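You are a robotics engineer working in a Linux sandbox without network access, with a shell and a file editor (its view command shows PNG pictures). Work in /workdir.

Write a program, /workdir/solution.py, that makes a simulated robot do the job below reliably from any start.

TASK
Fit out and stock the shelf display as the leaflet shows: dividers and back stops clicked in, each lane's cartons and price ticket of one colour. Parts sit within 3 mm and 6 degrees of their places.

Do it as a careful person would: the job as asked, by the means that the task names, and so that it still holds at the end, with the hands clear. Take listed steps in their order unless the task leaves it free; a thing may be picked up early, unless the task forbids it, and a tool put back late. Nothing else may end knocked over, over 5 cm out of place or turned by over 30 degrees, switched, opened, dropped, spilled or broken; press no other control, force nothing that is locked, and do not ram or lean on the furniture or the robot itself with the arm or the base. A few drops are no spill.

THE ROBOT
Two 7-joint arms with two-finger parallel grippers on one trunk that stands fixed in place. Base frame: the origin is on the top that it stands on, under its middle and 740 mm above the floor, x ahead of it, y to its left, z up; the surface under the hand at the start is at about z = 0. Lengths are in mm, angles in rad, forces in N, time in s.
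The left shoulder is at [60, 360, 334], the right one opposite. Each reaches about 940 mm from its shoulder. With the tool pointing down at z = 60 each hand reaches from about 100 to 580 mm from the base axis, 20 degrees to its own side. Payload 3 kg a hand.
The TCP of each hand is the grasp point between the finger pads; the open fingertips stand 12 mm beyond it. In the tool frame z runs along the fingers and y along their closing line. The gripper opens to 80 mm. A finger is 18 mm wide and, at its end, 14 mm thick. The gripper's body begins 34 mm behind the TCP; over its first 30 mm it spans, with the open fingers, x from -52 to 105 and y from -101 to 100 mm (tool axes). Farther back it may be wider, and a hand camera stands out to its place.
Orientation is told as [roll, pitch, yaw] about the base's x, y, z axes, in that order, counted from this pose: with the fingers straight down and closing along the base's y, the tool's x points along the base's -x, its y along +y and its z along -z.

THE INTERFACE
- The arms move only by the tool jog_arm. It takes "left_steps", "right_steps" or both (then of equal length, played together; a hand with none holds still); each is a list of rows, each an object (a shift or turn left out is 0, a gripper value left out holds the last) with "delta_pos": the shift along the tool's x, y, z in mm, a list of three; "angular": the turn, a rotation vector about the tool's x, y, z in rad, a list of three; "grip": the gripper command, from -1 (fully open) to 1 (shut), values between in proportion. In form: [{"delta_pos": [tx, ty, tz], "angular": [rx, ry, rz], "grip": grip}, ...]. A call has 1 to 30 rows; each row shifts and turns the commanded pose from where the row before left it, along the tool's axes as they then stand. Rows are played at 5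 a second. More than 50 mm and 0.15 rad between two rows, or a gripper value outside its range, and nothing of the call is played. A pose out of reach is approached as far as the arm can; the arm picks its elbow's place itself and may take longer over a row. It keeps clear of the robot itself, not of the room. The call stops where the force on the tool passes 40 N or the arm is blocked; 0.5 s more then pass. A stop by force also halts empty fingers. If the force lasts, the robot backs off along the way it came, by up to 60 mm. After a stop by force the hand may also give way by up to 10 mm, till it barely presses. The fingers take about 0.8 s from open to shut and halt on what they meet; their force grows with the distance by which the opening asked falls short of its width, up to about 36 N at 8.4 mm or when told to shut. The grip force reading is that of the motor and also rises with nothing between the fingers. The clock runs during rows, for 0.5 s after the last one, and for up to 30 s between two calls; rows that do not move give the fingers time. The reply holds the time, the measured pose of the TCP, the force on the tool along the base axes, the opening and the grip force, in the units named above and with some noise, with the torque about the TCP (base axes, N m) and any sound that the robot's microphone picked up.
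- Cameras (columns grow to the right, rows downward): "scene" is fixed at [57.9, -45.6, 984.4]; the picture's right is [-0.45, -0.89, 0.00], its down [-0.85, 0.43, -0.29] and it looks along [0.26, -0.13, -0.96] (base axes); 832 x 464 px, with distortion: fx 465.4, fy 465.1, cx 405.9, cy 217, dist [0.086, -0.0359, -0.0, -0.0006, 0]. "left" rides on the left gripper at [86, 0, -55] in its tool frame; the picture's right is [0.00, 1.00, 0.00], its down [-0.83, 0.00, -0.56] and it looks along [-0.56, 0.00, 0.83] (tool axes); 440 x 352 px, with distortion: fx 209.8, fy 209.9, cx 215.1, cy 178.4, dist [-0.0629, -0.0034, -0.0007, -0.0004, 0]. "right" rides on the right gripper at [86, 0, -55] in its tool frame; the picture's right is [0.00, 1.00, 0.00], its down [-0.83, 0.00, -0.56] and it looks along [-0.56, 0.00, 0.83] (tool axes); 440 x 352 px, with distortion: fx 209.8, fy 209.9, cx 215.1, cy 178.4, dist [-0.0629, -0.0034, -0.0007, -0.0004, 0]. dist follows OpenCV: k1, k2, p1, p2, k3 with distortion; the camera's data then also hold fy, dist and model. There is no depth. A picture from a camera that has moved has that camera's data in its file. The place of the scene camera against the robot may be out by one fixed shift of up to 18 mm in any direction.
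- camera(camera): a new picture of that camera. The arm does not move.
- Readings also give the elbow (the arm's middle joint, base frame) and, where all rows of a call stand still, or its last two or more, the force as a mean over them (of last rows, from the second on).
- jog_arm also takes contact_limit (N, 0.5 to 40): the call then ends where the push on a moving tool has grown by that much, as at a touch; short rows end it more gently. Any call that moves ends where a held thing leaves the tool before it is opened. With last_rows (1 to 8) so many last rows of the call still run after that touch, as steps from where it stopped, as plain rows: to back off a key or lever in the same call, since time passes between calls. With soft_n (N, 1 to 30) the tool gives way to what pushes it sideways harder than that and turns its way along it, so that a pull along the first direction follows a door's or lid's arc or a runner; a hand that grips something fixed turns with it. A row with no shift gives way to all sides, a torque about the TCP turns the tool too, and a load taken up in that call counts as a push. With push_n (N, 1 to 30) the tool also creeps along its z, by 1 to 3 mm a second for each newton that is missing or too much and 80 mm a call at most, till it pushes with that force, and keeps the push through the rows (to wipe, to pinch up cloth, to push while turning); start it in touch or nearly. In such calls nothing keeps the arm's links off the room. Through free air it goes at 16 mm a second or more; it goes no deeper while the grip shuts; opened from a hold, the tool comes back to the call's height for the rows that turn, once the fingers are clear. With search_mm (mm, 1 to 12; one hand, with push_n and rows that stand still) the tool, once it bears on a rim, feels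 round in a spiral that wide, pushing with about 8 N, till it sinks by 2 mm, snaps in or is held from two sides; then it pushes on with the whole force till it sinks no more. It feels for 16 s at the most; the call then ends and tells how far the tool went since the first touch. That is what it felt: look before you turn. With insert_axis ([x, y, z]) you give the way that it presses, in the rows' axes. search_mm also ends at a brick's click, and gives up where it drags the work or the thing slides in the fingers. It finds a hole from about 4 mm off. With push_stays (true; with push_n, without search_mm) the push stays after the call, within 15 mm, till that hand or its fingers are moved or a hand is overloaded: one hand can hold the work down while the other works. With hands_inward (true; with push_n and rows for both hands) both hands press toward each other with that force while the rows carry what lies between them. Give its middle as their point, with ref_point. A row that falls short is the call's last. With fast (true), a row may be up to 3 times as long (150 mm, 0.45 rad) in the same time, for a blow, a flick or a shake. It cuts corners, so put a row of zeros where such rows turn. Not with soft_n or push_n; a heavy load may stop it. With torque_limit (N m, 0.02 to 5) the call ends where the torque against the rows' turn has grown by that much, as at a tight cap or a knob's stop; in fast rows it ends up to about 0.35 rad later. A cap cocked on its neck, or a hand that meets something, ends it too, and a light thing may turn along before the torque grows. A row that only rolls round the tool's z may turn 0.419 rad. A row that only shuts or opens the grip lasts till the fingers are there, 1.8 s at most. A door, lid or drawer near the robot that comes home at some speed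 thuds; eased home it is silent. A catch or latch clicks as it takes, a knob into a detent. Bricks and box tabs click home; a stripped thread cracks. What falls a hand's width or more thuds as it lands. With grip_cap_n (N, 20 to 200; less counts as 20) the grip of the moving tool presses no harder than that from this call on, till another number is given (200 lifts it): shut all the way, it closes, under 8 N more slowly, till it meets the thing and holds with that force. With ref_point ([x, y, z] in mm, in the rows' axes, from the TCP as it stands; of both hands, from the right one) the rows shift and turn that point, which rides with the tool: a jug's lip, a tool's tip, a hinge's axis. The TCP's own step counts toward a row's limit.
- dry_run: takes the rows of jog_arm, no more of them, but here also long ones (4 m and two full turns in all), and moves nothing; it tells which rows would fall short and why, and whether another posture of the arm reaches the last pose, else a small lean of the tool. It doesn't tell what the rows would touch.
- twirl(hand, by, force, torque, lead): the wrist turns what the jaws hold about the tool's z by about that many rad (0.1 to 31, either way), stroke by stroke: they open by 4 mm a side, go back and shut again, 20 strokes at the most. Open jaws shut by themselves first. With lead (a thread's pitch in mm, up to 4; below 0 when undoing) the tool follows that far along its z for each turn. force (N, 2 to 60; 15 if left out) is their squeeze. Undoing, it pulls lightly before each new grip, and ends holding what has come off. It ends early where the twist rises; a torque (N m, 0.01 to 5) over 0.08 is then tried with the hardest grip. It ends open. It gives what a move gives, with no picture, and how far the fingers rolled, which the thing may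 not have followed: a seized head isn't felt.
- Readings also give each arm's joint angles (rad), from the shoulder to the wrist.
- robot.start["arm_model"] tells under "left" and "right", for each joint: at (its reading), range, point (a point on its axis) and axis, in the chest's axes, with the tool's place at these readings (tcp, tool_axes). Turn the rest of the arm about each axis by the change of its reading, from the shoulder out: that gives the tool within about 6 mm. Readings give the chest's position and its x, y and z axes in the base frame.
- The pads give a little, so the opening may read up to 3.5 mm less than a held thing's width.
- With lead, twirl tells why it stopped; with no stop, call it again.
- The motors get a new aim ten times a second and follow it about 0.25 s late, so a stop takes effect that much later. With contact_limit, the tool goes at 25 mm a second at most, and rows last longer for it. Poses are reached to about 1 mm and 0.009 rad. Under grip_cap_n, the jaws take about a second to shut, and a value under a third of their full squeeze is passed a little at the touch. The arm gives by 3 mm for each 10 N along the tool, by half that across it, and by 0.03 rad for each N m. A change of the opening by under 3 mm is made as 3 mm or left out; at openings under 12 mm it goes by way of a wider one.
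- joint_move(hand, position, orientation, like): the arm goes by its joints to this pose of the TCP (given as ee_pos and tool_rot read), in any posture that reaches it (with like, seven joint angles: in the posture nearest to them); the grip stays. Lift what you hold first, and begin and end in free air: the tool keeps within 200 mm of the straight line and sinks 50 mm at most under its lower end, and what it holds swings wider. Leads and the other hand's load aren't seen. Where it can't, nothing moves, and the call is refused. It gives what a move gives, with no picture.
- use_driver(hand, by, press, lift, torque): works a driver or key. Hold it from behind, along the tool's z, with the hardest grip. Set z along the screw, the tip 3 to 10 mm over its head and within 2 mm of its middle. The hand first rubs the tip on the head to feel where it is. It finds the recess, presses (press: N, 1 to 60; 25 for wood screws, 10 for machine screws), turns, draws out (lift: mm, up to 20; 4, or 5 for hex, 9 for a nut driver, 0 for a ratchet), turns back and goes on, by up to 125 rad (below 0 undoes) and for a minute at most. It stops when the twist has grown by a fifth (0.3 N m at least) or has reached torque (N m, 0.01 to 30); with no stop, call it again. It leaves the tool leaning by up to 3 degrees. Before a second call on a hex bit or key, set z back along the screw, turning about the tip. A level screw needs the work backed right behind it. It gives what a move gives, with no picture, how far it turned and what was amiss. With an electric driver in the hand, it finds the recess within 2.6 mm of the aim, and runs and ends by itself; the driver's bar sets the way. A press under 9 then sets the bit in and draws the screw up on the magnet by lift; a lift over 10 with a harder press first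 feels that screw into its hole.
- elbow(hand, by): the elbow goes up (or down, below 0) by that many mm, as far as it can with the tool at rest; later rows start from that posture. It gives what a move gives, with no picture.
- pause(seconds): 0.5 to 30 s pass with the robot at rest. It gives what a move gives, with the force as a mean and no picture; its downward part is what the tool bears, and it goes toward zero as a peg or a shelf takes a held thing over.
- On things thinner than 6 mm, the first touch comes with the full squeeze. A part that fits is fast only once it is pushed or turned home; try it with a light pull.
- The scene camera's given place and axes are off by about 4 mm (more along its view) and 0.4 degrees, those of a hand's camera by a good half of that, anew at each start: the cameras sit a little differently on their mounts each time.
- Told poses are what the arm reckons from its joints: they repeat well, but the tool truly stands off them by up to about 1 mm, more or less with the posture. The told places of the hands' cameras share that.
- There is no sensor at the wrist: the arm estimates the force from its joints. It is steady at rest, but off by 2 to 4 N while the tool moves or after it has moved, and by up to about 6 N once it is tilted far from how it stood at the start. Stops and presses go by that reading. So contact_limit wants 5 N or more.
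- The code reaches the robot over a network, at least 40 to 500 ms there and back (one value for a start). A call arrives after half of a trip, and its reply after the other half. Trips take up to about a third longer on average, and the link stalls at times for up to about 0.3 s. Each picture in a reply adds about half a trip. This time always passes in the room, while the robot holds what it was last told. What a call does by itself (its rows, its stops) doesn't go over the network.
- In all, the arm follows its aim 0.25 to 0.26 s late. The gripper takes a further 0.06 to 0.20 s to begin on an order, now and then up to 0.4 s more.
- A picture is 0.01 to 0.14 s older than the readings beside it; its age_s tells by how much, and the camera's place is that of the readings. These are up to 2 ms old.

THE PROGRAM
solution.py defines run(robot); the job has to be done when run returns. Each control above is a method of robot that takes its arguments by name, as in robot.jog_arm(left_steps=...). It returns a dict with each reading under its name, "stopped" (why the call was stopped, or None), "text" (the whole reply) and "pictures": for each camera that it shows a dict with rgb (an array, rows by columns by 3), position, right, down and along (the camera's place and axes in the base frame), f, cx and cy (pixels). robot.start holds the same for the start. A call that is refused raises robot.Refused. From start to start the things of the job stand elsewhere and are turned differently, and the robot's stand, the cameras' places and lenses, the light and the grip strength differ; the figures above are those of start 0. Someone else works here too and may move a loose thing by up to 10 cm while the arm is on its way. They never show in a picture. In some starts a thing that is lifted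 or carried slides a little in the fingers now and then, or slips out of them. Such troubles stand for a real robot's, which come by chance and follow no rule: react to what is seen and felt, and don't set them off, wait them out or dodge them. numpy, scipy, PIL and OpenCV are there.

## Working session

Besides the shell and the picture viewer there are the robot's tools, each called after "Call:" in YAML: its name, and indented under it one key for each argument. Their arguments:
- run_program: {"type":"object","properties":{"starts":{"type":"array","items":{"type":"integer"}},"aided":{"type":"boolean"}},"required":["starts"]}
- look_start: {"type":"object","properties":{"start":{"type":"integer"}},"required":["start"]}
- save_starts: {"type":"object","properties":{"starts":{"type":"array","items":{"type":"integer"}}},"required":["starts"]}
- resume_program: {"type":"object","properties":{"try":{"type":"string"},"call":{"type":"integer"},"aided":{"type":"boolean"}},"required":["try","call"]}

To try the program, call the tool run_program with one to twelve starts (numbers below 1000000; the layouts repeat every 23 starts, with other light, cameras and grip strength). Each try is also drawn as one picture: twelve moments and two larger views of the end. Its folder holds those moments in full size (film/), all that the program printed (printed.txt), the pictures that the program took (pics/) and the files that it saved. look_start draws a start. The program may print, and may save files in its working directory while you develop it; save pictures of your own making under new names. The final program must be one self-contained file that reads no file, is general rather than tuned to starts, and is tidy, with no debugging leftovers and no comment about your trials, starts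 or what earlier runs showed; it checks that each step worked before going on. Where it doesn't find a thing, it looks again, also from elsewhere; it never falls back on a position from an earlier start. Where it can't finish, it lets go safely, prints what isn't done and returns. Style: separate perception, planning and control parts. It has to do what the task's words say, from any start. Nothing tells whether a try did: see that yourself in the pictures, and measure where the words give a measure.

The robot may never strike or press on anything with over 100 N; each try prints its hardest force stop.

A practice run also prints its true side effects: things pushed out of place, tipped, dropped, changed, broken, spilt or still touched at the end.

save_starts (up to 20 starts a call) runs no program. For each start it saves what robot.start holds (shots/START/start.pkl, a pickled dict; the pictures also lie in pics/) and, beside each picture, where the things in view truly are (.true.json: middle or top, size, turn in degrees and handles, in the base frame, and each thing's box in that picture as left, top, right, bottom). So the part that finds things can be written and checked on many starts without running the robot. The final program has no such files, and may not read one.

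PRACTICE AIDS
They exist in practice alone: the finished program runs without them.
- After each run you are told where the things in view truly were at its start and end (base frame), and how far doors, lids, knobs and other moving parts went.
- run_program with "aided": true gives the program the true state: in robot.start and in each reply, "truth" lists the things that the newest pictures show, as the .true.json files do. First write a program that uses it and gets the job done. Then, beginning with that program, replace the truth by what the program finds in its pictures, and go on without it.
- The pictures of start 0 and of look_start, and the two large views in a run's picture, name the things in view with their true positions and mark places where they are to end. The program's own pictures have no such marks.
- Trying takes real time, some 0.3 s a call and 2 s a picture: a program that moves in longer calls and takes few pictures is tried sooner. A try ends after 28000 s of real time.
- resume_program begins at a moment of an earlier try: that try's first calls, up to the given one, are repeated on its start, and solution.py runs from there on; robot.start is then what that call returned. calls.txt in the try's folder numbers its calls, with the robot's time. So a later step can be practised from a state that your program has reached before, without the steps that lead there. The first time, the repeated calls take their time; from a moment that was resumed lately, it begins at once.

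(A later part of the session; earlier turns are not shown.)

```bash
cd /workdir; ls; wc -l src/*.py dev/*.py; cat src/a_geometry.py src/b_robot.py
```

```text
dev
pics
runs
shots
solution.py
src
start0
   175 src/a_geometry.py
   138 src/b_robot.py
   305 src/c_edges.py
   167 src/d_models.py
   227 src/e_finding.py
   110 src/e_workplace.py
   141 src/f_motion.py
   162 src/g_grasps.py
    76 src/h_rig.py
    88 src/i_arms.py
    29 dev/cam.py
    22 dev/expA.py
    17 dev/expB.py
    14 dev/expC.py
    43 dev/fing.py
    71 dev/geo.py
    30 dev/hook.py
    12 dev/k0.py
    31 dev/kin.py
    53 dev/load.py
    23 dev/mock.py
    57 dev/probe2.py
    41 dev/probe_lib.py
    35 dev/survey0.py
    14 dev/survey1.py
    23 dev/t1.py
    16 dev/t2.py
    11 dev/t3.py
    14 dev/view.py
  2145 total
import functools
import itertools
from dataclasses import dataclass, field

import cv2
import numpy as np
from scipy.spatial.transform import Rotation

# =============================================================================
# GEOMETRY  (mm, rad; a pose is a 4 x 4 matrix)
# =============================================================================

X, Y, Z = np.eye(3)
TOOL_DOWN = np.diag([-1.0, 1.0, -1.0])


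def _plane_turn(angle, i, j):
    angle = np.asarray(angle, float)
    turn = np.zeros(angle.shape + (3, 3))
    turn[..., i, i] = turn[..., j, j] = np.cos(angle)
    turn[..., j, i] = np.sin(angle)
    turn[..., i, j] = -np.sin(angle)
    turn[..., 3 - i - j, 3 - i - j] = 1.0
    return turn


def rot_x(angle):
    return _plane_turn(angle, 1, 2)


def rot_y(angle):
    return _plane_turn(angle, 2, 0)


def rot_z(angle):
    return _plane_turn(angle, 0, 1)


def rot_of(vector):
    return Rotation.from_rotvec(vector).as_matrix()


def rotvec_of(turn):
    return Rotation.from_matrix(turn).as_rotvec()


def pose(place=(0, 0, 0), turn=None):
    out = np.eye(4)
    out[:3, 3] = place
    if turn is not None:
        out[:3, :3] = turn
    return out


def flat_pose(x, y, yaw, z=0.0):
    return pose((x, y, z), rot_z(yaw))


def inverse(a):
    return pose(-a[:3, :3].T @ a[:3, 3], a[:3, :3].T)


def shifted(a, shift):
    return pose(a[:3, 3] + shift, a[:3, :3])


def apply(a, points):
    return np.asarray(points, float) @ a[:3, :3].T + a[:3, 3]


def yaw_of(a):
    return np.arctan2(a[1, 0], a[0, 0])


def wrap(angle):
    return (angle + np.pi) % (2 * np.pi) - np.pi


def unit(vector):
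    vector = np.asarray(vector, float)
    return vector / np.maximum(np.linalg.norm(vector, axis=-1, keepdims=True), 1e-12)


def apart(a, b):
    """Distance and angle between two poses."""
    return np.linalg.norm(a[:3, 3] - b[:3, 3]), np.linalg.norm(rotvec_of(a[:3, :3].T @ b[:3, :3]))


def between(a, b, share):
    turn = a[:3, :3] @ rot_of(share * rotvec_of(a[:3, :3].T @ b[:3, :3]))
    return pose(a[:3, 3] + share * (b[:3, 3] - a[:3, 3]), turn)


def grid_of(*values):
    """All combinations of the values, one to a row."""
    return np.stack(np.meshgrid(*values, indexing="ij"), -1).reshape(-1, len(values))


CORNER_SIGNS = np.array(list(itertools.product((-1.0, 1.0), repeat=3)))


class Boxes:
    """A set of oriented boxes."""

    def __init__(self, middle=(), half=(), axes=None):
        self.middle = np.array(middle, float).reshape(-1, 3)
        self.half = np.array(half, float).reshape(-1, 3)
        self.axes = np.tile(np.eye(3), (len(self.middle), 1, 1)) if axes is None else np.array(axes, float)

    @staticmethod
    def spanning(*spans):
        """Boxes along the axes, each given as (x0, x1, y0, y1, z0, z1)."""
        spans = np.array(spans, float).reshape(-1, 3, 2)
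        return Boxes(spans.mean(2), np.abs(spans[:, :, 1] - spans[:, :, 0]) / 2)

    @staticmethod
    def joined(sets):
        sets = [Boxes()] + list(sets)
        return Boxes(*(np.concatenate([getattr(s, key) for s in sets]) for key in ("middle", "half", "axes")))

    def __len__(self):
        return len(self.middle)

    def __add__(self, other):
        return Boxes.joined([self, other])

    def __getitem__(self, which):
        return Boxes(self.middle[which], self.half[which], self.axes[which].reshape(-1, 3, 3))

    def at(self, where):
        return Boxes(apply(where, self.middle), self.half, where[:3, :3] @ self.axes)

    def grown(self, by):
        return Boxes(self.middle, self.half + by, self.axes)

    def corners(self):
        return (self.middle[:, None] + np.einsum("kij,kcj->kci", self.axes, self.half[:, None] * CORNER_SIGNS))

    def distance(self, points):
        """Signed distance of each point from each box: shape (..., boxes)."""
        points = np.asarray(points, float)
        local = points.reshape(-1, 3) @ self.axes.transpose(1, 2, 0).reshape(3, -1, order="F")
        local = local.reshape(-1, len(self), 3) - np.einsum("ki,kij->kj", self.middle, self.axes)
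        beyond = np.abs(local) - self.half
        outside = np.sqrt((np.maximum(beyond, 0) ** 2).sum(-1))
        return (outside + np.minimum(beyond.max(-1), 0)).reshape(points.shape[:-1] + (len(self),))

    def gap(self, other):
        """Least gap between two sets along their separating axes; below 0 where they overlap."""
        if not len(self) or not len(other):
            return np.inf
        reach = other.distance(self.middle) - np.linalg.norm(self.half, axis=1)[:, None]
        i, j = np.nonzero(reach < 30.0)
        if not len(i):
            return reach.min()
        a, b = self.axes[i].transpose(0, 2, 1), other.axes[j].transpose(0, 2, 1)
        axes = np.concatenate([a, b, np.cross(a[:, :, None], b[:, None]).reshape(-1, 9, 3)], 1)
        length = np.linalg.norm(axes, axis=-1)
        axes = axes / np.maximum(length, 1e-6)[..., None]
        gaps = np.abs(axes @ (self.middle[i] - other.middle[j])[..., None])[..., 0]
        gaps -= (np.abs(axes @ self.axes[i]) * self.half[i][:, None]).sum(-1)
        gaps -= (np.abs(axes @ other.axes[j]) * other.half[j][:, None]).sum(-1)
        return min(np.where(length > 1e-3, gaps, -np.inf).max(1).min(), 30.0)

    def blocks(self, eye, points, slack=0.5):
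        """Which of the points are hidden from the eye by a box."""
        if not len(self) or not len(points):
            return np.zeros(len(points), bool)
        start = np.einsum("ki,kij->kj", eye - self.middle, self.axes)
        ray = np.einsum("ni,kij->nkj", points - eye, self.axes)
        ray = np.where(np.abs(ray) < 1e-9, 1e-9, ray)
        half = np.maximum(self.half - slack, 0.05)
        t0, t1 = (-half - start) / ray, (half - start) / ray
        enter, leave = np.minimum(t0, t1).max(-1), np.maximum(t0, t1).min(-1)
        return ((enter < leave) & (enter < 1) & (leave > 0)).any(1)


# =============================================================================
# THE ROBOT'S BODY: kinematics and shape
# =============================================================================

HANDS = ("left", "right")
SHOULDER = {"left": np.array([60.0, 360.0, 334.0]), "right": np.array([60.0, -360.0, 334.0])}
JOINT_SIGN = {"left": np.array([-1.0, 1, -1, 1, -1, 1, -1]), "right": np.ones(7)}
MIRROR = {"left": np.array([1.0, -1, 1]), "right": np.ones(3)}
JOINT_LOW = np.array([-2.862, -1.728, -2.862, 0.105, -2.862, -0.576, -3.648])
JOINT_HIGH = np.array([2.862, 1.728, 2.862, 3.037, 2.862, 2.4, 2.077])
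UPPER_ARM = np.array([82.5, 0.0, 316.0])
FOREARM = np.array([-82.5, 0.0, 384.0])
WRIST_TO_TCP = np.array([-88.0, 0.0, 207.0])
FULL_OPENING = 80.0
FINGER_REACH = 12.0

# Spheres (x, y, z, radius) that wrap the right arm's links, in the frames of link_frames().
LINK_SPHERES = [
    [(0, 0, -300, 76), (0, 0, -240, 66), (-70, 30, -290, 72), (-70, -30, -290, 72)],
    [(0, -74, 0, 58), (0, -30, -10, 60), (0, -30, -65, 58), (0, -8, -120, 58), (0, 0, -170, 58)],
    [(0, 74, 0, 58), (0, 30, 10, 60), (0, 30, 65, 58), (0, 8, 120, 58), (0, 0, 170, 58)],
    [(0, 0, 216, 58), (20, 10, 260, 58), (82, 60, 316, 54), (70, 20, 305, 56)],
    [(0, -20, 0, 56), (0, -60, 0, 54), (-45, -25, 35, 58), (-82, 0, 75, 58), (-82, 0, 120, 58)],
    [(0, 0, -220, 58), (0, 45, -180, 52), (0, 78, -135, 42), (0, 88, -95, 42), (0, 85, -50, 45), (0, 78, 0, 54)],
    [(0, 0, 0, 56), (-45, 0, 0, 54), (-88, 0, -42, 52), (-88, 0, 0, 50), (-88, 0, 40, 50)],
    [(0, 0, -130, 50), (0, 68, -125, 36), (0, -68, -125, 36)]
    + [(0, y, z, 38) for y in (-72, -24, 24, 72) for z in (-90, -60)]
    + [(55, 0, -95, 25), (86, 0, -62, 26), (0, 40, -12, 26), (0, -40, -12, 26)],
]
SPHERE_LINK = np.concatenate([[link] * len(spheres) for link, spheres in enumerate(LINK_SPHERES)])
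SPHERES = np.concatenate(LINK_SPHERES).astype(float)
HAND_LINK = 7
TRUNK = (Boxes.spanning((-70, 80, -45, 45, 0, 110))
         + Boxes.spanning((-30, 30, -25, 25, 0, 1200)).at(pose((0, 0, 100), rot_y(-0.22))))

PALM = Boxes.spanning((-23, 23, -103, 103, -50, -34), (-31, 31, -103, 103, -112, -50), (-53, -30, -19, 19, -81, -43),
                      (74, 108, -14, 14, -81, -48), (28, 80, -8, 8, -100, -68), (-48, 48, -92, 92, -160, -112))


def finger_boxes(opening):
    inner = opening / 2
    return Boxes.spanning(*[(-half, half, side * (inner + near), side * (inner + far), *span) for side in (-1, 1)
                            for half, near, far, span in ((9, 0, 14, (-3, 12)), (9.5, 6, 18, (-9, -3)),
                                                          (10, 10, 24, (-16, -9)), (11, 4, 28, (-34, -16)))])


def hand_boxes(opening):
    return PALM + finger_boxes(opening)


def link_frames(hand, joints):
    """(origin, axes) of the foot and the seven links, for one posture or an array of them."""
    q = np.asarray(joints, float) * JOINT_SIGN[hand]
    shoulder = np.broadcast_to(SHOULDER[hand], q.shape[:-1] + (3,))
    r1 = rot_z(q[..., 0])
    r2 = r1 @ rot_y(q[..., 1])
    r3 = r2 @ rot_z(q[..., 2])
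    r4 = r3 @ rot_y(q[..., 3])
    r5 = r4 @ rot_z(q[..., 4])
    r6 = r5 @ rot_y(q[..., 5])
    elbow = shoulder + r3 @ UPPER_ARM
    wrist = elbow + r4 @ FOREARM
    return [(shoulder, rot_z(0 * q[..., 0])), (shoulder, r1), (shoulder, r2), (shoulder, r3), (elbow, r4),
            (wrist, r5), (wrist, r6), (wrist + r6 @ WRIST_TO_TCP, r6 @ rot_z(q[..., 6]))]


def tool_pose(hand, joints):
    return pose(*link_frames(hand, joints)[HAND_LINK])


def sphere_places(hand, joints, load=None):
    """Middles of the arm's spheres, followed by those of the load (given in the tool's frame)."""
    frames = link_frames(hand, joints)
    local = [SPHERES[SPHERE_LINK == link, :3] * MIRROR[hand] for link in range(len(frames))]
    if load is not None:
        local[HAND_LINK] = np.vstack([local[HAND_LINK], load[:, :3]])
    return np.concatenate([origin[..., None, :] + points @ np.swapaxes(axes, -1, -2)
                           for (origin, axes), points in zip(frames, local)], -2)


def postures(hand, tool, count=72, margin=0.06):
    """All postures that reach the tool pose, sampled along the last joint."""
    sign = JOINT_SIGN[hand]
    q7 = np.linspace(JOINT_LOW[6] + margin + 1e-6, JOINT_HIGH[6] - margin - 1e-6, count) * sign[6]
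    r6 = tool[:3, :3] @ rot_z(-q7)
    wrist = tool[:3, 3] - SHOULDER[hand] - r6 @ WRIST_TO_TCP
    upper, fore = np.linalg.norm(UPPER_ARM), np.linalg.norm(FOREARM)
    cosine = ((wrist ** 2).sum(1) - upper ** 2 - fore ** 2) / (2 * upper * fore)
    q4 = np.arccos(np.clip(cosine, -1, 1)) + np.arcsin(UPPER_ARM[0] / upper) - np.arcsin(FOREARM[0] / fore)
    from_forearm = -(FOREARM + rot_y(-q4) @ UPPER_ARM)
    from_wrist = -np.einsum("nji,nj->ni", r6, wrist)
    ratio = from_forearm[:, 2] / np.hypot(from_wrist[:, 0], from_wrist[:, 2])
    possible = (cosine < 0.985) & (np.abs(ratio) < 1)
    found = []
    for wrist_side in (1, -1):
        q6 = wrap(wrist_side * np.arccos(np.clip(ratio, -1, 1)) - np.arctan2(from_wrist[:, 0], from_wrist[:, 2]))
        turned = np.einsum("nij,nj->ni", rot_y(q6), from_wrist)
        q5 = wrap(np.arctan2(from_forearm[:, 1], from_forearm[:, 0]) - np.arctan2(turned[:, 1], turned[:, 0]))
        r3 = r6 @ rot_y(-q6) @ rot_z(-q5) @ rot_y(-q4)
        for side in (1, -1):
            q1 = np.arctan2(side * r3[:, 1, 2], side * r3[:, 0, 2])
            q2 = side * np.arccos(np.clip(r3[:, 2, 2], -1, 1))
            q3 = np.arctan2(side * r3[:, 2, 1], -side * r3[:, 2, 0])
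            q = np.stack([q1, q2, q3, q4, q5, q6, q7], 1) * sign
            found.append(q[possible & (limit_margin(q) >= margin)])
    return np.vstack(found)


def limit_margin(joints):
    return np.minimum(joints - JOINT_LOW, JOINT_HIGH - joints).min(-1)


def jacobian(hand, joints):
    """Tool shift (in units of 300 mm) and turn for each joint's turn: shape (..., 6, 7)."""
    frames = link_frames(hand, joints)
    tcp = frames[HAND_LINK][0]
    columns = []
    for k, (origin, axes) in enumerate(frames[1:]):
        axis = axes[..., :, 1 if k % 2 else 2] * JOINT_SIGN[hand][k]
        columns.append(np.concatenate([np.cross(axis, tcp - origin) / 300.0, axis], -1))
    return np.stack(columns, -1)


def follow(hand, joints, tool, rounds=6):
    """The postures that reach a nearby tool pose with the least change, and whether they do."""
    joints = np.array(joints, float)
    for _ in range(rounds + 1):
        place, axes = link_frames(hand, joints)[HAND_LINK]
        error = np.concatenate([(tool[:3, 3] - place) / 300.0,
                                rotvec_of(tool[:3, :3] @ np.swapaxes(axes, -1, -2))], -1)
        if np.abs(error).max() < 2e-4:
            break
        jac = jacobian(hand, joints)
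        square = jac @ np.swapaxes(jac, -1, -2) + 1e-4 * np.eye(6)
        joints += np.clip((np.swapaxes(jac, -1, -2) @ np.linalg.solve(square, error[..., None]))[..., 0], -0.4, 0.4)
    return joints, np.abs(error).max(-1) < 2e-3
```

```bash
cd /workdir; cat src/d_models.py src/e_workplace.py
```

```text
# =============================================================================
# THE KIT: shapes of its parts, each upright on its origin with its front toward -y
# =============================================================================

PLATE = 5.0  # thickness of the base's plate
BOARD = 8.0  # thickness of the boards that the parts come on
PITCH = 66.0
LANE_COLOURS = ("blue", "orange", "green")
HALF_TURN = pose(turn=rot_z(np.pi))


def base_model():
    """The base's edges and boxes: a plate with walled sockets."""
    lines, spans, thick = [], [(-113, 113, -98, 98, 0, PLATE)], 2.6

    def wall(a, b, outward, height, corners=(0, 0), outer=True):
        a, b, outward = np.array([*a, PLATE]), np.array([*b, PLATE]), np.array([*outward, 0.0])
        lines.append(Edges.line(a, b, -outward, -Z, "dark"))
        if outer:
            lines.append(Edges.line(a + thick * outward, b + thick * outward, outward, -Z, "dark"))
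            top = thick * outward + height * Z
            lines.append(Edges.line(a + top, b + top, 0.8 * Z - 0.6 * outward, outward, "dark"))
        along = thick * unit(b - a)
        ends = np.array([a - corners[0] * along, b + corners[1] * along + thick * outward + (height - 0.7) * Z])
        spans.append(ends.T.ravel())

    def slot(x, y, half_length, half_width, height, free_ends=True):
        for side in (-1, 1):
            wall((x - half_length, y + side * half_width), (x + half_length, y + side * half_width), (0, side), height)
            wall((x + side * half_length, y - half_width), (x + side * half_length, y + half_width), (side, 0), height,
                 (1, 1), free_ends)

    def seat(x, half_width, closed, mouth, height, free_sides=True):
        back = np.sign(closed - mouth)
        wall((x - half_width, closed), (x + half_width, closed), (0, back), height)
        for side in (-1, 1):
            inner = x + side * half_width
            wall((inner, closed), (inner, mouth), (side, 0), height, (1, 0), free_sides or abs(inner) > 100)
            lines.append(Edges.line((inner, mouth, PLATE), (inner + side * thick, mouth, PLATE), -back * Y, -Z, "dark"))

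    for x in PITCH * np.array([-1.5, -0.5, 0.5, 1.5]):
        seat(x, 4.0, 70.6, 57.9, 10)
        seat(x, 4.0, -70.6, -57.9, 10, False)
    for x in PITCH * np.array([-1, 0, 1]):
        seat(x, 18.6, 51.6, 16.8, 6)
        slot(x, -64.0, 22.6, 2.0, 10, False)
        slot(x, -88.0, 24.6, 2.0, 7)
    slot(0, 86.0, 101.0, 2.5, 21)
    for side in (-1, 1):
        lines.append(Edges.line((-113, side * 98, PLATE), (113, side * 98, PLATE), Z, side * Y, "grey", step=4))
        lines.append(Edges.line((side * 113, -98, PLATE), (side * 113, 98, PLATE), Z, side * X, "grey", step=4))
    return Edges.joined(lines), Boxes.spanning(*spans)


def pad_edges(opening):
    """The outline of the dark finger pads, in the tool's frame."""
    lines = []
    for side in (-1, 1):
        corners = [(x, 0.3 + side * (opening / 2 + y), z) for x, y, z in
                   ((-9.0, 2, -5.4), (-9.0, 8.36, -5.4), (8.6, 9.44, -4.5), (8.6, 9.27, 9.5), (8.6, 1.5, 9.5))]
        faces = ((-Z, -X), (-Z, side * Y), (X, side * Y), (X, Z))
        lines += [Edges.line(a, b, *pair, "dark", step=1.5) for a, b, pair in zip(corners, corners[1:], faces)]
    return Edges.joined(lines)


def leaflet_model():
    """The outline of the leaning A3 sheet and of its view from above, and the room that its stand takes."""
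    lines = []
    for (left, right, low, high), cue in (((-210, 210, 0, 297), "grey"), (LEAFLET_PLAN, "dark")):
        corners = [(left, high, 0), (left, low, 0), (right, low, 0), (right, high, 0)]
        for a, b, side in zip(corners, corners[1:], (-X, -Y, X)):
            lines.append(Edges.line(a, b, Z, side, cue, crease=True, step=6))
    boxes = Boxes.spanning((-212, 212, 0, 300, -12, 2)).at(LEAFLET_SHEET)
    boxes += Boxes.spanning(*[(-212, 212, 10 + 0.577 * high, 215, 0, high) for high in (70, 140, 210)])
    return Edges.joined(lines).at(LEAFLET_SHEET), boxes


class Kind:
    """A kind of part. `outline` gives its edges for a colour, and `sides` the turns that lay it on its other faces."""

    def __init__(self, name, size, colours, boxes=None, outline=None, sides=(), reversible=True, clicks=False):
        self.name, self.size, self.colours, self.clicks = name, np.array(size, float), colours, clicks
        self.middle = self.size[2] / 2 * Z
        self.boxes = boxes or Boxes(self.middle, self.size / 2)
        self.edges = {colour: (outline or self._block)(colour) for colour in colours}
        self.likenesses = [np.eye(4), HALF_TURN] if reversible else [np.eye(4)]
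        self.rests = [np.eye(4)]
        for turn in sides:
            lying = pose(-turn @ self.middle, turn)
            self.rests.append(shifted(lying, -self.boxes.at(lying).corners()[..., 2].min() * Z))

    def _block(self, colour):
        x, y, z = self.size / (2, 2, 1)
        return Edges.prism([(-y, 0), (y, 0), (y, z), (-y, z)], x, colour, 2.5 if x < 50 else 5)


def stop_outline(colour):
    return (Edges.prism([(-16, 0), (16, 0), (16, 6), (-12, 6), (-12, 58), (-16, 58)], 18, colour, 2.0)
            + Edges.prism([(-12, 6), (10, 6), (-12, 34)], 2, colour, 2.0))


QUARTER = np.pi / 2
DIVIDER = Kind("divider", (7, 140, 50), ("white",),
               Boxes.spanning((-3.5, 3.5, 0, 70, 0, 50), (-3.5, 3.5, -70, 0, 0, 27))
               + Boxes.spanning((-3.5, 3.5, 0, 73.7, -22, 0)).at(pose((0, -70, 27), rot_x(np.arctan2(23, 70)))),
               lambda colour: Edges.prism([(-70, 0), (70, 0), (70, 50), (0, 50), (-70, 27)], 3.5, colour, 3),
               (rot_y(QUARTER), rot_y(-QUARTER)), reversible=False, clicks=True)
STOP = Kind("back stop", (36, 32, 58), ("purple",),
            Boxes.spanning((-18, 18, -16, -12, 0, 58), (-18, 18, -12, 16, 0, 6), (-2, 2, -12, 3, 6, 17),
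                           (-2, 2, -12, -6, 17, 29)),
            stop_outline, (rot_x(QUARTER), rot_y(QUARTER), rot_y(-QUARTER), rot_x(-np.pi + np.arctan2(52, 28))),
            reversible=False, clicks=True)
FENCE = Kind("fence", (44, 3, 38), ("white",), sides=(rot_x(QUARTER),))
CARTON = Kind("carton", (50, 34, 80), LANE_COLOURS, sides=(rot_x(QUARTER), rot_y(QUARTER)))
TICKET = Kind("ticket", (48, 3, 30), LANE_COLOURS, sides=(rot_x(QUARTER),))
HEADER = Kind("header", (200, 4, 125), ("yellow",), sides=(rot_x(QUARTER),))


@dataclass
class Holder:
    """A board with clips, and the parts that stand in them as (kind, x, y)."""
    board: tuple
    stands: list
    clips: list

    def boxes(self):
        return Boxes.spanning((*self.board, 0, BOARD), *[(*clip, BOARD, BOARD + 8) for clip in self.clips])

    def poses(self):
        return [(kind, pose((x, y, BOARD))) for kind, x, y in self.stands]


RACK = Holder((-103, 103, -80, 166), [(DIVIDER, x, 0) for x in (-69, -23, 23, 69)] + [(HEADER, 0, 155)],
              [(x - 7, x + 7, y - 8, y + 8) for x in (-69, -23, 23, 69) for y in (-52, 52)]
              + [(x - 10, x + 10, 149, 161) for x in (-74, 74)])
TRAY = Holder((-113, 113, -70, 93), [(kind, x, y) for kind, y in ((FENCE, 0), (TICKET, -48)) for x in (-75, 0, 75)],
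              [(x - 13, x + 13, y - 5, y + 5) for x in (-75, 0, 75) for y in (0, -48)])
TRAY_STOPS = [pose((x, 65, BOARD)) for x in (-75, 0, 75)]
LEAFLET_SHEET = pose(turn=rot_x(np.pi / 3))
LEAFLET_PLAN = (61.5, 140.5, 13, 81.5)
BASE_EDGES, BASE_BOXES = base_model()
LEAFLET_EDGES, LEAFLET_BOXES = leaflet_model()
BASE_BULK = Boxes.spanning((-113, 113, -98, 98, 0, PLATE + 10), (-105, 105, 80, 92, 0, PLATE + 21))


@dataclass(eq=False)
class Seat:
    """A part's place in the base's frame; `lane` counts from the left, for parts that go by colour."""
    kind: Kind
    pose: np.ndarray
    lane: int = None

    def colour(self, lanes):
        return self.kind.colours[0] if self.lane is None else lanes[self.lane]


def lane_seats(kind, y):
    return [Seat(kind, pose(((lane - 1) * PITCH, y, PLATE)), lane if len(kind.colours) > 1 else None)
            for lane in (1, 0, 2)]


# The leaflet's steps. Within a step the middle lane comes first, which leaves the most room for the fingers.
STEPS = [[Seat(DIVIDER, pose((x * PITCH, 0, PLATE))) for x in (-1.5, -0.5, 0.5, 1.5)],
         lane_seats(STOP, 35.0), lane_seats(FENCE, -64.0), lane_seats(CARTON, -2.0), lane_seats(CARTON, -40.0),
         lane_seats(TICKET, -88.0), [Seat(HEADER, pose((0, 86.0, PLATE)))]]


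# =============================================================================
# PERCEPTION: what is known of the workplace
# =============================================================================

BENCH_FRONT = -85.0
TALLEST = 270.0  # nothing on the bench stands higher than this
TALLEST_PART = 140.0


@dataclass(eq=False)
class Part:
    kind: Kind
    colour: str
    pose: np.ndarray

    @property
    def edges(self):
        return self.kind.edges[self.colour]

    @property
    def name(self):
        return self.kind.name if len(self.kind.colours) == 1 else f"{self.colour} {self.kind.name}"

    def boxes(self):
        return self.kind.boxes.at(self.pose)

    def middle(self):
        return apply(self.pose, self.kind.middle)


class Workplace:
    """The bench and the things on it, as the pictures have shown them."""

    def __init__(self):
        self.ahead = self.right = 0.0
        self.leaflet = self.lanes = self.base = self.rack = self.tray = None
        self.parts = []

    def holders(self):
        return [(holder, where) for holder, where in ((RACK, self.rack), (TRAY, self.tray)) if where is not None]

    def left(self):
        """Where the kit ends to the left; other people's things may stand beyond."""
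        boxes = Boxes.joined([holder.boxes().at(where) for holder, where in self.holders()] + [BASE_BOXES.at(self.base)])
        return boxes.corners()[..., 1].max() + 25

    def room(self, over_parts=False):
        """Bench, walls and leaflet; what is not known is taken to be full up to the tallest thing's height."""
        known = all(thing is not None for thing in (self.leaflet, self.base, self.rack))
        left = self.left() if known else -2500
        boxes = Boxes.spanning((BENCH_FRONT, 1500, -2500, 2500, -100, TALLEST_PART if over_parts or not known else 0),
                               (self.ahead, 1500, -2500, 2500, 0, 2000), (-1000, 1500, -2500, self.right, 0, 2000),
                               (170, 400, left, 2500, 0, 75), (400, 1500, left, 2500, 0, TALLEST))
        return boxes + LEAFLET_BOXES.at(self.leaflet) if known else boxes

    def things(self, without=(), fine=True):
        """The base, the holders and the parts."""
        fixed = [holder.boxes().at(where) for holder, where in self.holders()]
        if self.base is not None:
            fixed.append((BASE_BOXES if fine else BASE_BULK).at(self.base))
        return Boxes.joined(fixed + [part.boxes() for part in self.parts if part not in without])

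    def floor_at(self, point):
        """The height of what a thing would lie on there, or None beyond the kit's part of the bench."""
        if not (BENCH_FRONT < point[0] < self.ahead and self.right < point[1] < 640):
            return None
        boards = [(holder.boxes(), where) for holder, where in self.holders()] + [(BASE_BOXES, self.base)]
        for boxes, where in boards:
            if where is not None and boxes[:1].at(where).distance((point[0], point[1], 1.0))[0] <= 0:
                return 2 * boxes.half[0, 2]
        return 0.0

    def note_walls(self, views):
        """The walls stand where the bench is seen to end, and beyond wherever the arms have been."""
        arms = np.vstack([sphere_places(hand, views[0].joints[hand]) for hand in HANDS])
        radius = np.tile(SPHERES[:, 3], 2)
        ahead, right = bench_ends(views)
        self.ahead, self.right = max(ahead, (arms[:, 0] + radius).max()), min(right, (arms[:, 1] - radius).min())

    def read_survey(self, views):
        """Finds the kit as it was laid out, and tells what is missing."""
        def on_board(point):
            return None if self.floor_at(point) is None else BOARD

        self.base = find_base(views)
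        self.leaflet, self.lanes = find_leaflet(views)
        headers = find_loose(views, HEADER, "yellow", HEADER.rests[:1], on_board, Boxes())[:2]
        self.rack = find_holder(RACK, [where @ like @ inverse(RACK.poses()[-1][1]) for _, where in headers
                                       for like in HEADER.likenesses], views)
        stops = find_loose(views, STOP, "purple", STOP.rests[:1], on_board, Boxes())[:3]
        self.tray = find_holder(TRAY, [where @ inverse(stand) for _, where in stops for stand in TRAY_STOPS], views)
        self.parts = [Part(kind, kind.colours[0], where @ stand)
                      for holder, where in self.holders() for kind, stand in holder.poses()]
        tickets = [part for part in self.parts if part.kind is TICKET]
        for ticket, colour in zip(tickets, ticket_colours(views, [part.pose for part in tickets], self.things(tickets))):
            ticket.colour = colour
        missing = [name for name in ("leaflet", "base", "rack", "tray") if getattr(self, name) is None]
        for kind, colour, count in [(STOP, "purple", 3)] + [(CARTON, colour, 2) for colour in LANE_COLOURS]:
            found = find_loose(views, kind, colour, kind.rests, self.floor_at, self.things())
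            found = [Part(kind, colour, where) for score, where in found[:count] if score > 0.12]
            self.parts += found
            missing += [kind.name] * (count - len(found))
        return missing

    def marks(self):
        """Things that stand flat and sharp enough to calibrate the cameras on."""
        return ([(BASE_EDGES[::2], self.base)] + [(holder_model(holder)[0], where) for holder, where in self.holders()]
                + [(part.edges, part.pose) for part in self.parts if part.kind is CARTON and part.pose[2, 2] > 0.999])
```

```bash
cd /workdir; cat src/f_motion.py src/g_grasps.py
```

```text
# =============================================================================
# PLANNING: postures and ways through free space
# =============================================================================

PARKED = np.array([0.0, -0.9, 0.0, 2.0, 0.0, 1.2, 0.0])
JOINT_SWEEP = np.array([800.0, 800, 550, 600, 280, 280, 130])
SELF_PAIRS = ((0, 5), (0, 6), (0, 7), (1, 5), (1, 6), (1, 7), (2, 6), (2, 7), (3, 7))


class Space:
    """The room as one arm meets it, with the other arm at rest and, maybe, a load in the hand."""

    def __init__(self, hand, obstacles, other_joints, load=None):
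        self.hand, self.load = hand, load
        self.obstacles = obstacles + TRUNK
        self.radius, self.link = SPHERES[:, 3], SPHERE_LINK
        if load is not None:
            self.radius = np.concatenate([self.radius, load[:, 3]])
            self.link = np.concatenate([self.link, [HAND_LINK] * len(load)])
        self.other = sphere_places(other_hand(hand), other_joints)
        self.pairs = np.nonzero(sum(np.outer(self.link == a, self.link == b) for a, b in SELF_PAIRS))

    def clearance(self, joints, near_work=False):
        """Least distance for each posture. Near the work the hand's own room is judged elsewhere."""
        places = sphere_places(self.hand, np.atleast_2d(joints), self.load)
        outer = (self.link >= 2) & ((self.link < HAND_LINK) | (not near_work))
        room = (self.obstacles.distance(places[:, outer]).min(-1) - self.radius[outer]).min(-1)
        i, j = self.pairs
        own = (np.linalg.norm(places[:, i] - places[:, j], axis=-1) - self.radius[i] - self.radius[j]).min(-1)
        square = (places ** 2).sum(-1)[..., None] - 2 * places @ self.other.T + (self.other ** 2).sum(-1)
        other = (np.sqrt(np.maximum(square, 0)) - self.radius[:, None] - SPHERES[:, 3]).min((1, 2))
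        return np.minimum(room, np.minimum(own, other - 15.0))

    def line_is_free(self, a, b, margins):
        """Whether the straight way between two postures keeps the wanted room; less is asked near its ends."""
        length = np.linalg.norm((b - a) * JOINT_SWEEP)
        share = np.linspace(0, 1, int(length / 22) + 2)
        wanted = np.minimum(margins[1], np.minimum(margins[0] + 0.1 * share * length,
                                                   margins[2] + 0.1 * (1 - share) * length))
        for some in (slice(None, None, 6), slice(None)):
            if (self.clearance(a + share[some, None] * (b - a)) < wanted[some] - 0.5).any():
                return False
        return True

    def way(self, start, goal, rng, margin=25.0):
        """Postures that lead from start to goal by free straight lines, or None."""
        ends = np.minimum(self.clearance([start, goal]) - 2.0, margin)

        def free(a, b):
            at = [ends[0] if q is start else ends[1] if q is goal else margin for q in (a, b)]
            return self.line_is_free(a, b, (at[0], margin, at[1]))

        if free(start, goal):
            return [goal]
        for rise in (60, 130, 220):
            raised = [follow(self.hand, q, shifted(tool_pose(self.hand, q), rise * Z))[0] for q in (start, goal)]
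            chain = [start] + raised + [goal]
            if limit_margin(np.array(raised)).min() > 0.03 and all(map(free, chain, chain[1:])):
                return self._shortened(chain, free)[1:]
        chain = self._grow_trees(start, goal, free, rng)
        return chain and self._shortened(chain, free)[1:]

    @staticmethod
    def _shortened(chain, free):
        short, at = [chain[0]], 0
        while at < len(chain) - 1:
            at = next(k for k in range(len(chain) - 1, at, -1) if k == at + 1 or free(chain[at], chain[k]))
            short.append(chain[at])
        return short

    @staticmethod
    def _grow_trees(start, goal, free, rng):
        """Grows a random tree from either end till the two meet."""
        trees = [[(start, None)], [(goal, None)]]

        def nearest(tree, q):
            return int(np.argmin([np.linalg.norm((node - q) * JOINT_SWEEP) for node, _ in tree]))

        def trail(tree, k):
            return [] if k is None else trail(tree, tree[k][1]) + [tree[k][0]]

        for turn in range(500):
            mine, theirs = trees[turn % 2], trees[1 - turn % 2]
            aim = start + rng.random() * (goal - start) + rng.normal(size=7) * (0.35 + turn / 400)
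            aim = np.clip(aim, JOINT_LOW + 0.08, JOINT_HIGH - 0.08)
            k = nearest(mine, aim)
            step = aim - mine[k][0]
            node = mine[k][0] + step * min(1.0, 450 / np.linalg.norm(step * JOINT_SWEEP))
            if not free(mine[k][0], node):
                continue
            mine.append((node, k))
            k = nearest(theirs, node)
            if free(node, theirs[k][0]):
                chain = trail(mine, len(mine) - 1) + trail(theirs, k)[::-1]
                return chain[::-1] if turn % 2 else chain
        return None

    def rated_postures(self, tools, near_work=False, margin=8.0):
        """Postures at the first tool pose from which the arm can follow all the others, best first."""
        first = postures(self.hand, tools[0])
        first = first[np.abs(first[:, 2]) < 1.5]
        joints, cost = first, np.zeros(len(first))
        for k, tool in enumerate(tools):
            if k and len(first):
                joints, reached = follow(self.hand, joints, tool)
                keep = reached & (limit_margin(joints) > 0.04)
                first, joints, cost = first[keep], joints[keep], cost[keep]
            if not len(first):
                break
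            room = self.clearance(joints, near_work)
            cost = np.maximum(cost, posture_cost(self.hand, joints) + 3 * np.exp(-np.maximum(room, 0) / 20))
            keep = room > margin
            first, joints, cost = first[keep], joints[keep], cost[keep]
        order = np.argsort(cost)
        return first[order], cost[order]


def other_hand(hand):
    return HANDS[1 - HANDS.index(hand)]


def posture_cost(hand, joints):
    """Low for an upright elbow, far from joint limits and from stretched or singular postures."""
    agility = np.linalg.svd(jacobian(hand, joints), compute_uv=False)[:, -1]
    return (0.25 * joints[:, 2] ** 2 + 0.12 * joints[:, 4] ** 2 + 0.1 * joints[:, 0] ** 2
            + 3 * np.exp(-limit_margin(joints) / 0.12) + 4 * np.exp(-agility / 0.07))


def camera_pose(eye, heading, tilt):
    """A camera that looks down, tilted toward a heading, with the fingers on that side."""
    return pose(eye, rot_z(heading) @ rot_y(-tilt) @ np.array([[0.0, 1, 0], [1, 0, 0], [0, 0, -1]]))


def cameras_round(point, distance, heading):
    """Camera poses that show a point clear of the fingers, those nearest to the heading first."""
    for turn in (0, 0.35, -0.35, 0.7, -0.7):
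        for tilt in (0.55, 0.35, 0.8):
            back = rot_z(heading + turn) @ rot_y(-tilt + 0.1) @ Z
            yield camera_pose(point + distance * back, heading + turn, tilt)


# =============================================================================
# PLANNING: grasps, and how a hand gets to a part or to its place
# =============================================================================

TRAVEL_HEIGHT = TALLEST_PART + 32  # the lowest point of a travelling hand or load


@dataclass(eq=False)
class Grasp:
    """The tool's pose in a part's frame. A firm grasp can push the part home."""
    tool: np.ndarray
    width: float
    cost: float = 0.0
    firm: bool = True


def pinches(axis, width, tip, leans, cost=0.0, firm=True):
    """Grasps with the fingertips at a point, leaning about their closing line by some degrees from upright."""
    found = []
    for lean, closing in itertools.product(np.radians(leans), (axis, -axis)):
        along = rot_of(lean * axis) @ -Z
        axes = np.column_stack([np.cross(closing, along), closing, along])
        found.append(Grasp(pose(np.array(tip) - FINGER_REACH * along, axes), width, cost + firm * abs(lean), firm))
    return found


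def both_ways(*leans):
    return sorted({side * lean for lean in leans for side in (-1, 1)}, key=abs)


GRASPS = {
    DIVIDER: pinches(X, 7, (0, 9, 31), both_ways(0, 15, 30, 45)),
    STOP: pinches(Y, 4, (0, -14, 40), both_ways(0, 15, 30, 45)),
    FENCE: pinches(Y, 3, (0, 0, 21), both_ways(0, 15, 30, 45)) + pinches(Y, 3, (0, 0, 26), both_ways(0, 15, 30), 0.5),
    CARTON: (pinches(X, 50, (0, 0, 60), both_ways(0, 15, 30, 45, 60)) + pinches(X, 50, (0, 0, 66), both_ways(0), 0.1)
             + pinches(X, 50, (0, 0, 68), both_ways(15), 0.1) + pinches(X, 50, (0, 0, 71), both_ways(30), 0.3)
             + pinches(Y, 34, (0, 0, 62), both_ways(0, 15, 30, 45, 60))),
    TICKET: pinches(X, 48, (0, 0, 16), both_ways(0, 7, 14, 22, 30)) + pinches(Y, 3, (0, 0, 16), both_ways(0, 15, 30)),
    HEADER: pinches(Y, 4, (0, 0, 103), both_ways(0, 15, 30, 45)),
}


@dataclass
class Access:
    """How a hand gets down to a grasp: tool poses from the travel height on, and postures for the first of them."""
    hand: str
    grasp: Grasp
    opening: float
    tools: list
    joints: np.ndarray
    costs: np.ndarray

    @property
    def cost(self):
        return self.costs[0]


def spaced(tools, step):
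    """The poses along a chain of straight lines, at most `step` mm apart."""
    chain = [tools[0]]
    for tool in tools[1:]:
        distance, angle = apart(chain[-1], tool)
        count = max(1, int(np.ceil(max(distance / step, angle / 0.1))))
        chain += [between(chain[-1], tool, (k + 1) / count) for k in range(count)]
    return chain


class Station:
    """A pose at which a part is to be taken or left, with what stands round it."""

    def __init__(self, place, part, where, taking):
        self.part, self.where, self.taking = part, where, taking
        self.room = place.room()
        self.fine = self.room + place.things([part])
        self.coarse = self.room + place.things([part], fine=False)
        self.spaces = {hand: Space(hand, self.coarse, PARKED) for hand in HANDS}
        self.finger_room = functools.cache(self._finger_room)
        self.least_cost = functools.cache(self._least_cost)
        self.access = functools.cache(self._access)

    def _finger_room(self, grasp):
        """The widest useful opening that fits there, and what the tightness costs."""
        tool = self.where @ grasp.tool
        palm_room = PALM.at(tool).gap(self.fine) if tool[2, 2] < -0.3 else 0
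        if palm_room > 2:
            for play, room in ((7, 2), (5, 2), (3.5, 1.5), (2.5, 1)) if self.taking else ((4, 1.5), (2.5, 1), (1.6, 0)):
                opening = min(grasp.width + 2 * play, FULL_OPENING)
                if finger_boxes(opening).at(tool).gap(self.fine) > room:
                    return opening, 1.0 / play + 1.5 * np.exp(-palm_room / 4)
        return None, np.inf

    def _least_cost(self, hand, grasp):
        tool, (opening, cost) = self.where @ grasp.tool, self.finger_room(grasp)
        if opening is None:
            return np.inf
        return cost + self.spaces[hand].rated_postures([tool], near_work=True)[1].min(initial=np.inf)

    def _ways_down(self, hand, grasp, opening):
        """Chains of tool poses: straight down, or else slanting in, as near the arm's own foot or at full stretch."""
        tool = self.where @ grasp.tool
        body = hand_boxes(opening) + self.part.kind.boxes.at(inverse(grasp.tool))
        outward = unit((tool[:3, 3] - SHOULDER[hand]) * (1, 1, 0))
        for out, lean in ((0, 0), (70, 0), (0, 0.35), (70, 0.35), (70, 0.7), (140, 0), (140, 0.5), (-70, 0)):
            top = moved(tool, np.concatenate([out * outward, lean * np.cross(outward, Z)]))
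            top = shifted(top, (TRAVEL_HEIGHT - body.at(top).corners()[..., 2].min()) * Z)
            chains = [[top, shifted(tool, low * Z), tool] for low in (45, 65, 85, 110)] if out or lean else [[top, tool]]
            tools = next((chain for chain in chains if self._is_free(chain, grasp, opening)), None)
            if tools:
                yield tools

    def _is_free(self, tools, grasp, opening):
        load = self.part.kind.boxes.at(inverse(grasp.tool))
        for tool in spaced(tools, 15)[-2::-1]:
            aside = np.linalg.norm(tool[:2, 3] - tools[-1][:2, 3]) > 1
            if (PALM.at(tool).gap(self.fine) < 2 + 6 * aside
                    or finger_boxes(opening).at(tool).gap(self.fine) < 6 * aside
                    or load.at(tool).gap(self.coarse if aside else self.room) < 1 + 5 * aside):
                return False
        return True

    def _access(self, hand, grasp):
        opening, tightness = self.finger_room(grasp)
        found = []
        for tools in self._ways_down(hand, grasp, opening) if self.least_cost(hand, grasp) < np.inf else ():
            joints, costs = self.spaces[hand].rated_postures(spaced(tools, 40), near_work=True)
            if len(joints):
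                found.append(Access(hand, grasp, opening, tools, joints, costs + tightness + 0.3 * (len(tools) - 2)))
                if found[-1].cost < self.least_cost(hand, grasp) + 0.8:
                    break
        return min(found, key=lambda access: access.cost, default=None)


@dataclass
class Carry:
    """A way to carry a part from one station to another in one grasp."""
    cost: float
    source: Station
    take: Access
    target: Station
    leave: Access


def best_carry(routes, firm=True, hand_costs=None, limit=np.inf):
    """The cheapest carry along any of the routes, which are given as (source, target, extra cost)."""
    options, best = [], None
    for source, target, extra in routes:
        for grasp, hand in itertools.product(GRASPS[source.part.kind], HANDS):
            own = extra + grasp.cost + (hand_costs[hand] if hand_costs else 0)
            if (grasp.firm or not firm) and target.finger_room(grasp)[0] and source.least_cost(hand, grasp) < limit:
                least = own + source.least_cost(hand, grasp) + target.least_cost(hand, grasp)
                options.append((least, own, source, target, hand, grasp))
    for least, own, source, target, hand, grasp in sorted(options, key=lambda option: option[0]):
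        if least + 0.2 >= limit:
            break
        take = source.access(hand, grasp)
        leave = take and target.access(hand, grasp)
        if leave and own + take.cost + leave.cost < limit:
            limit = own + take.cost + leave.cost
            best = Carry(limit, source, take, target, leave)
    return best
```

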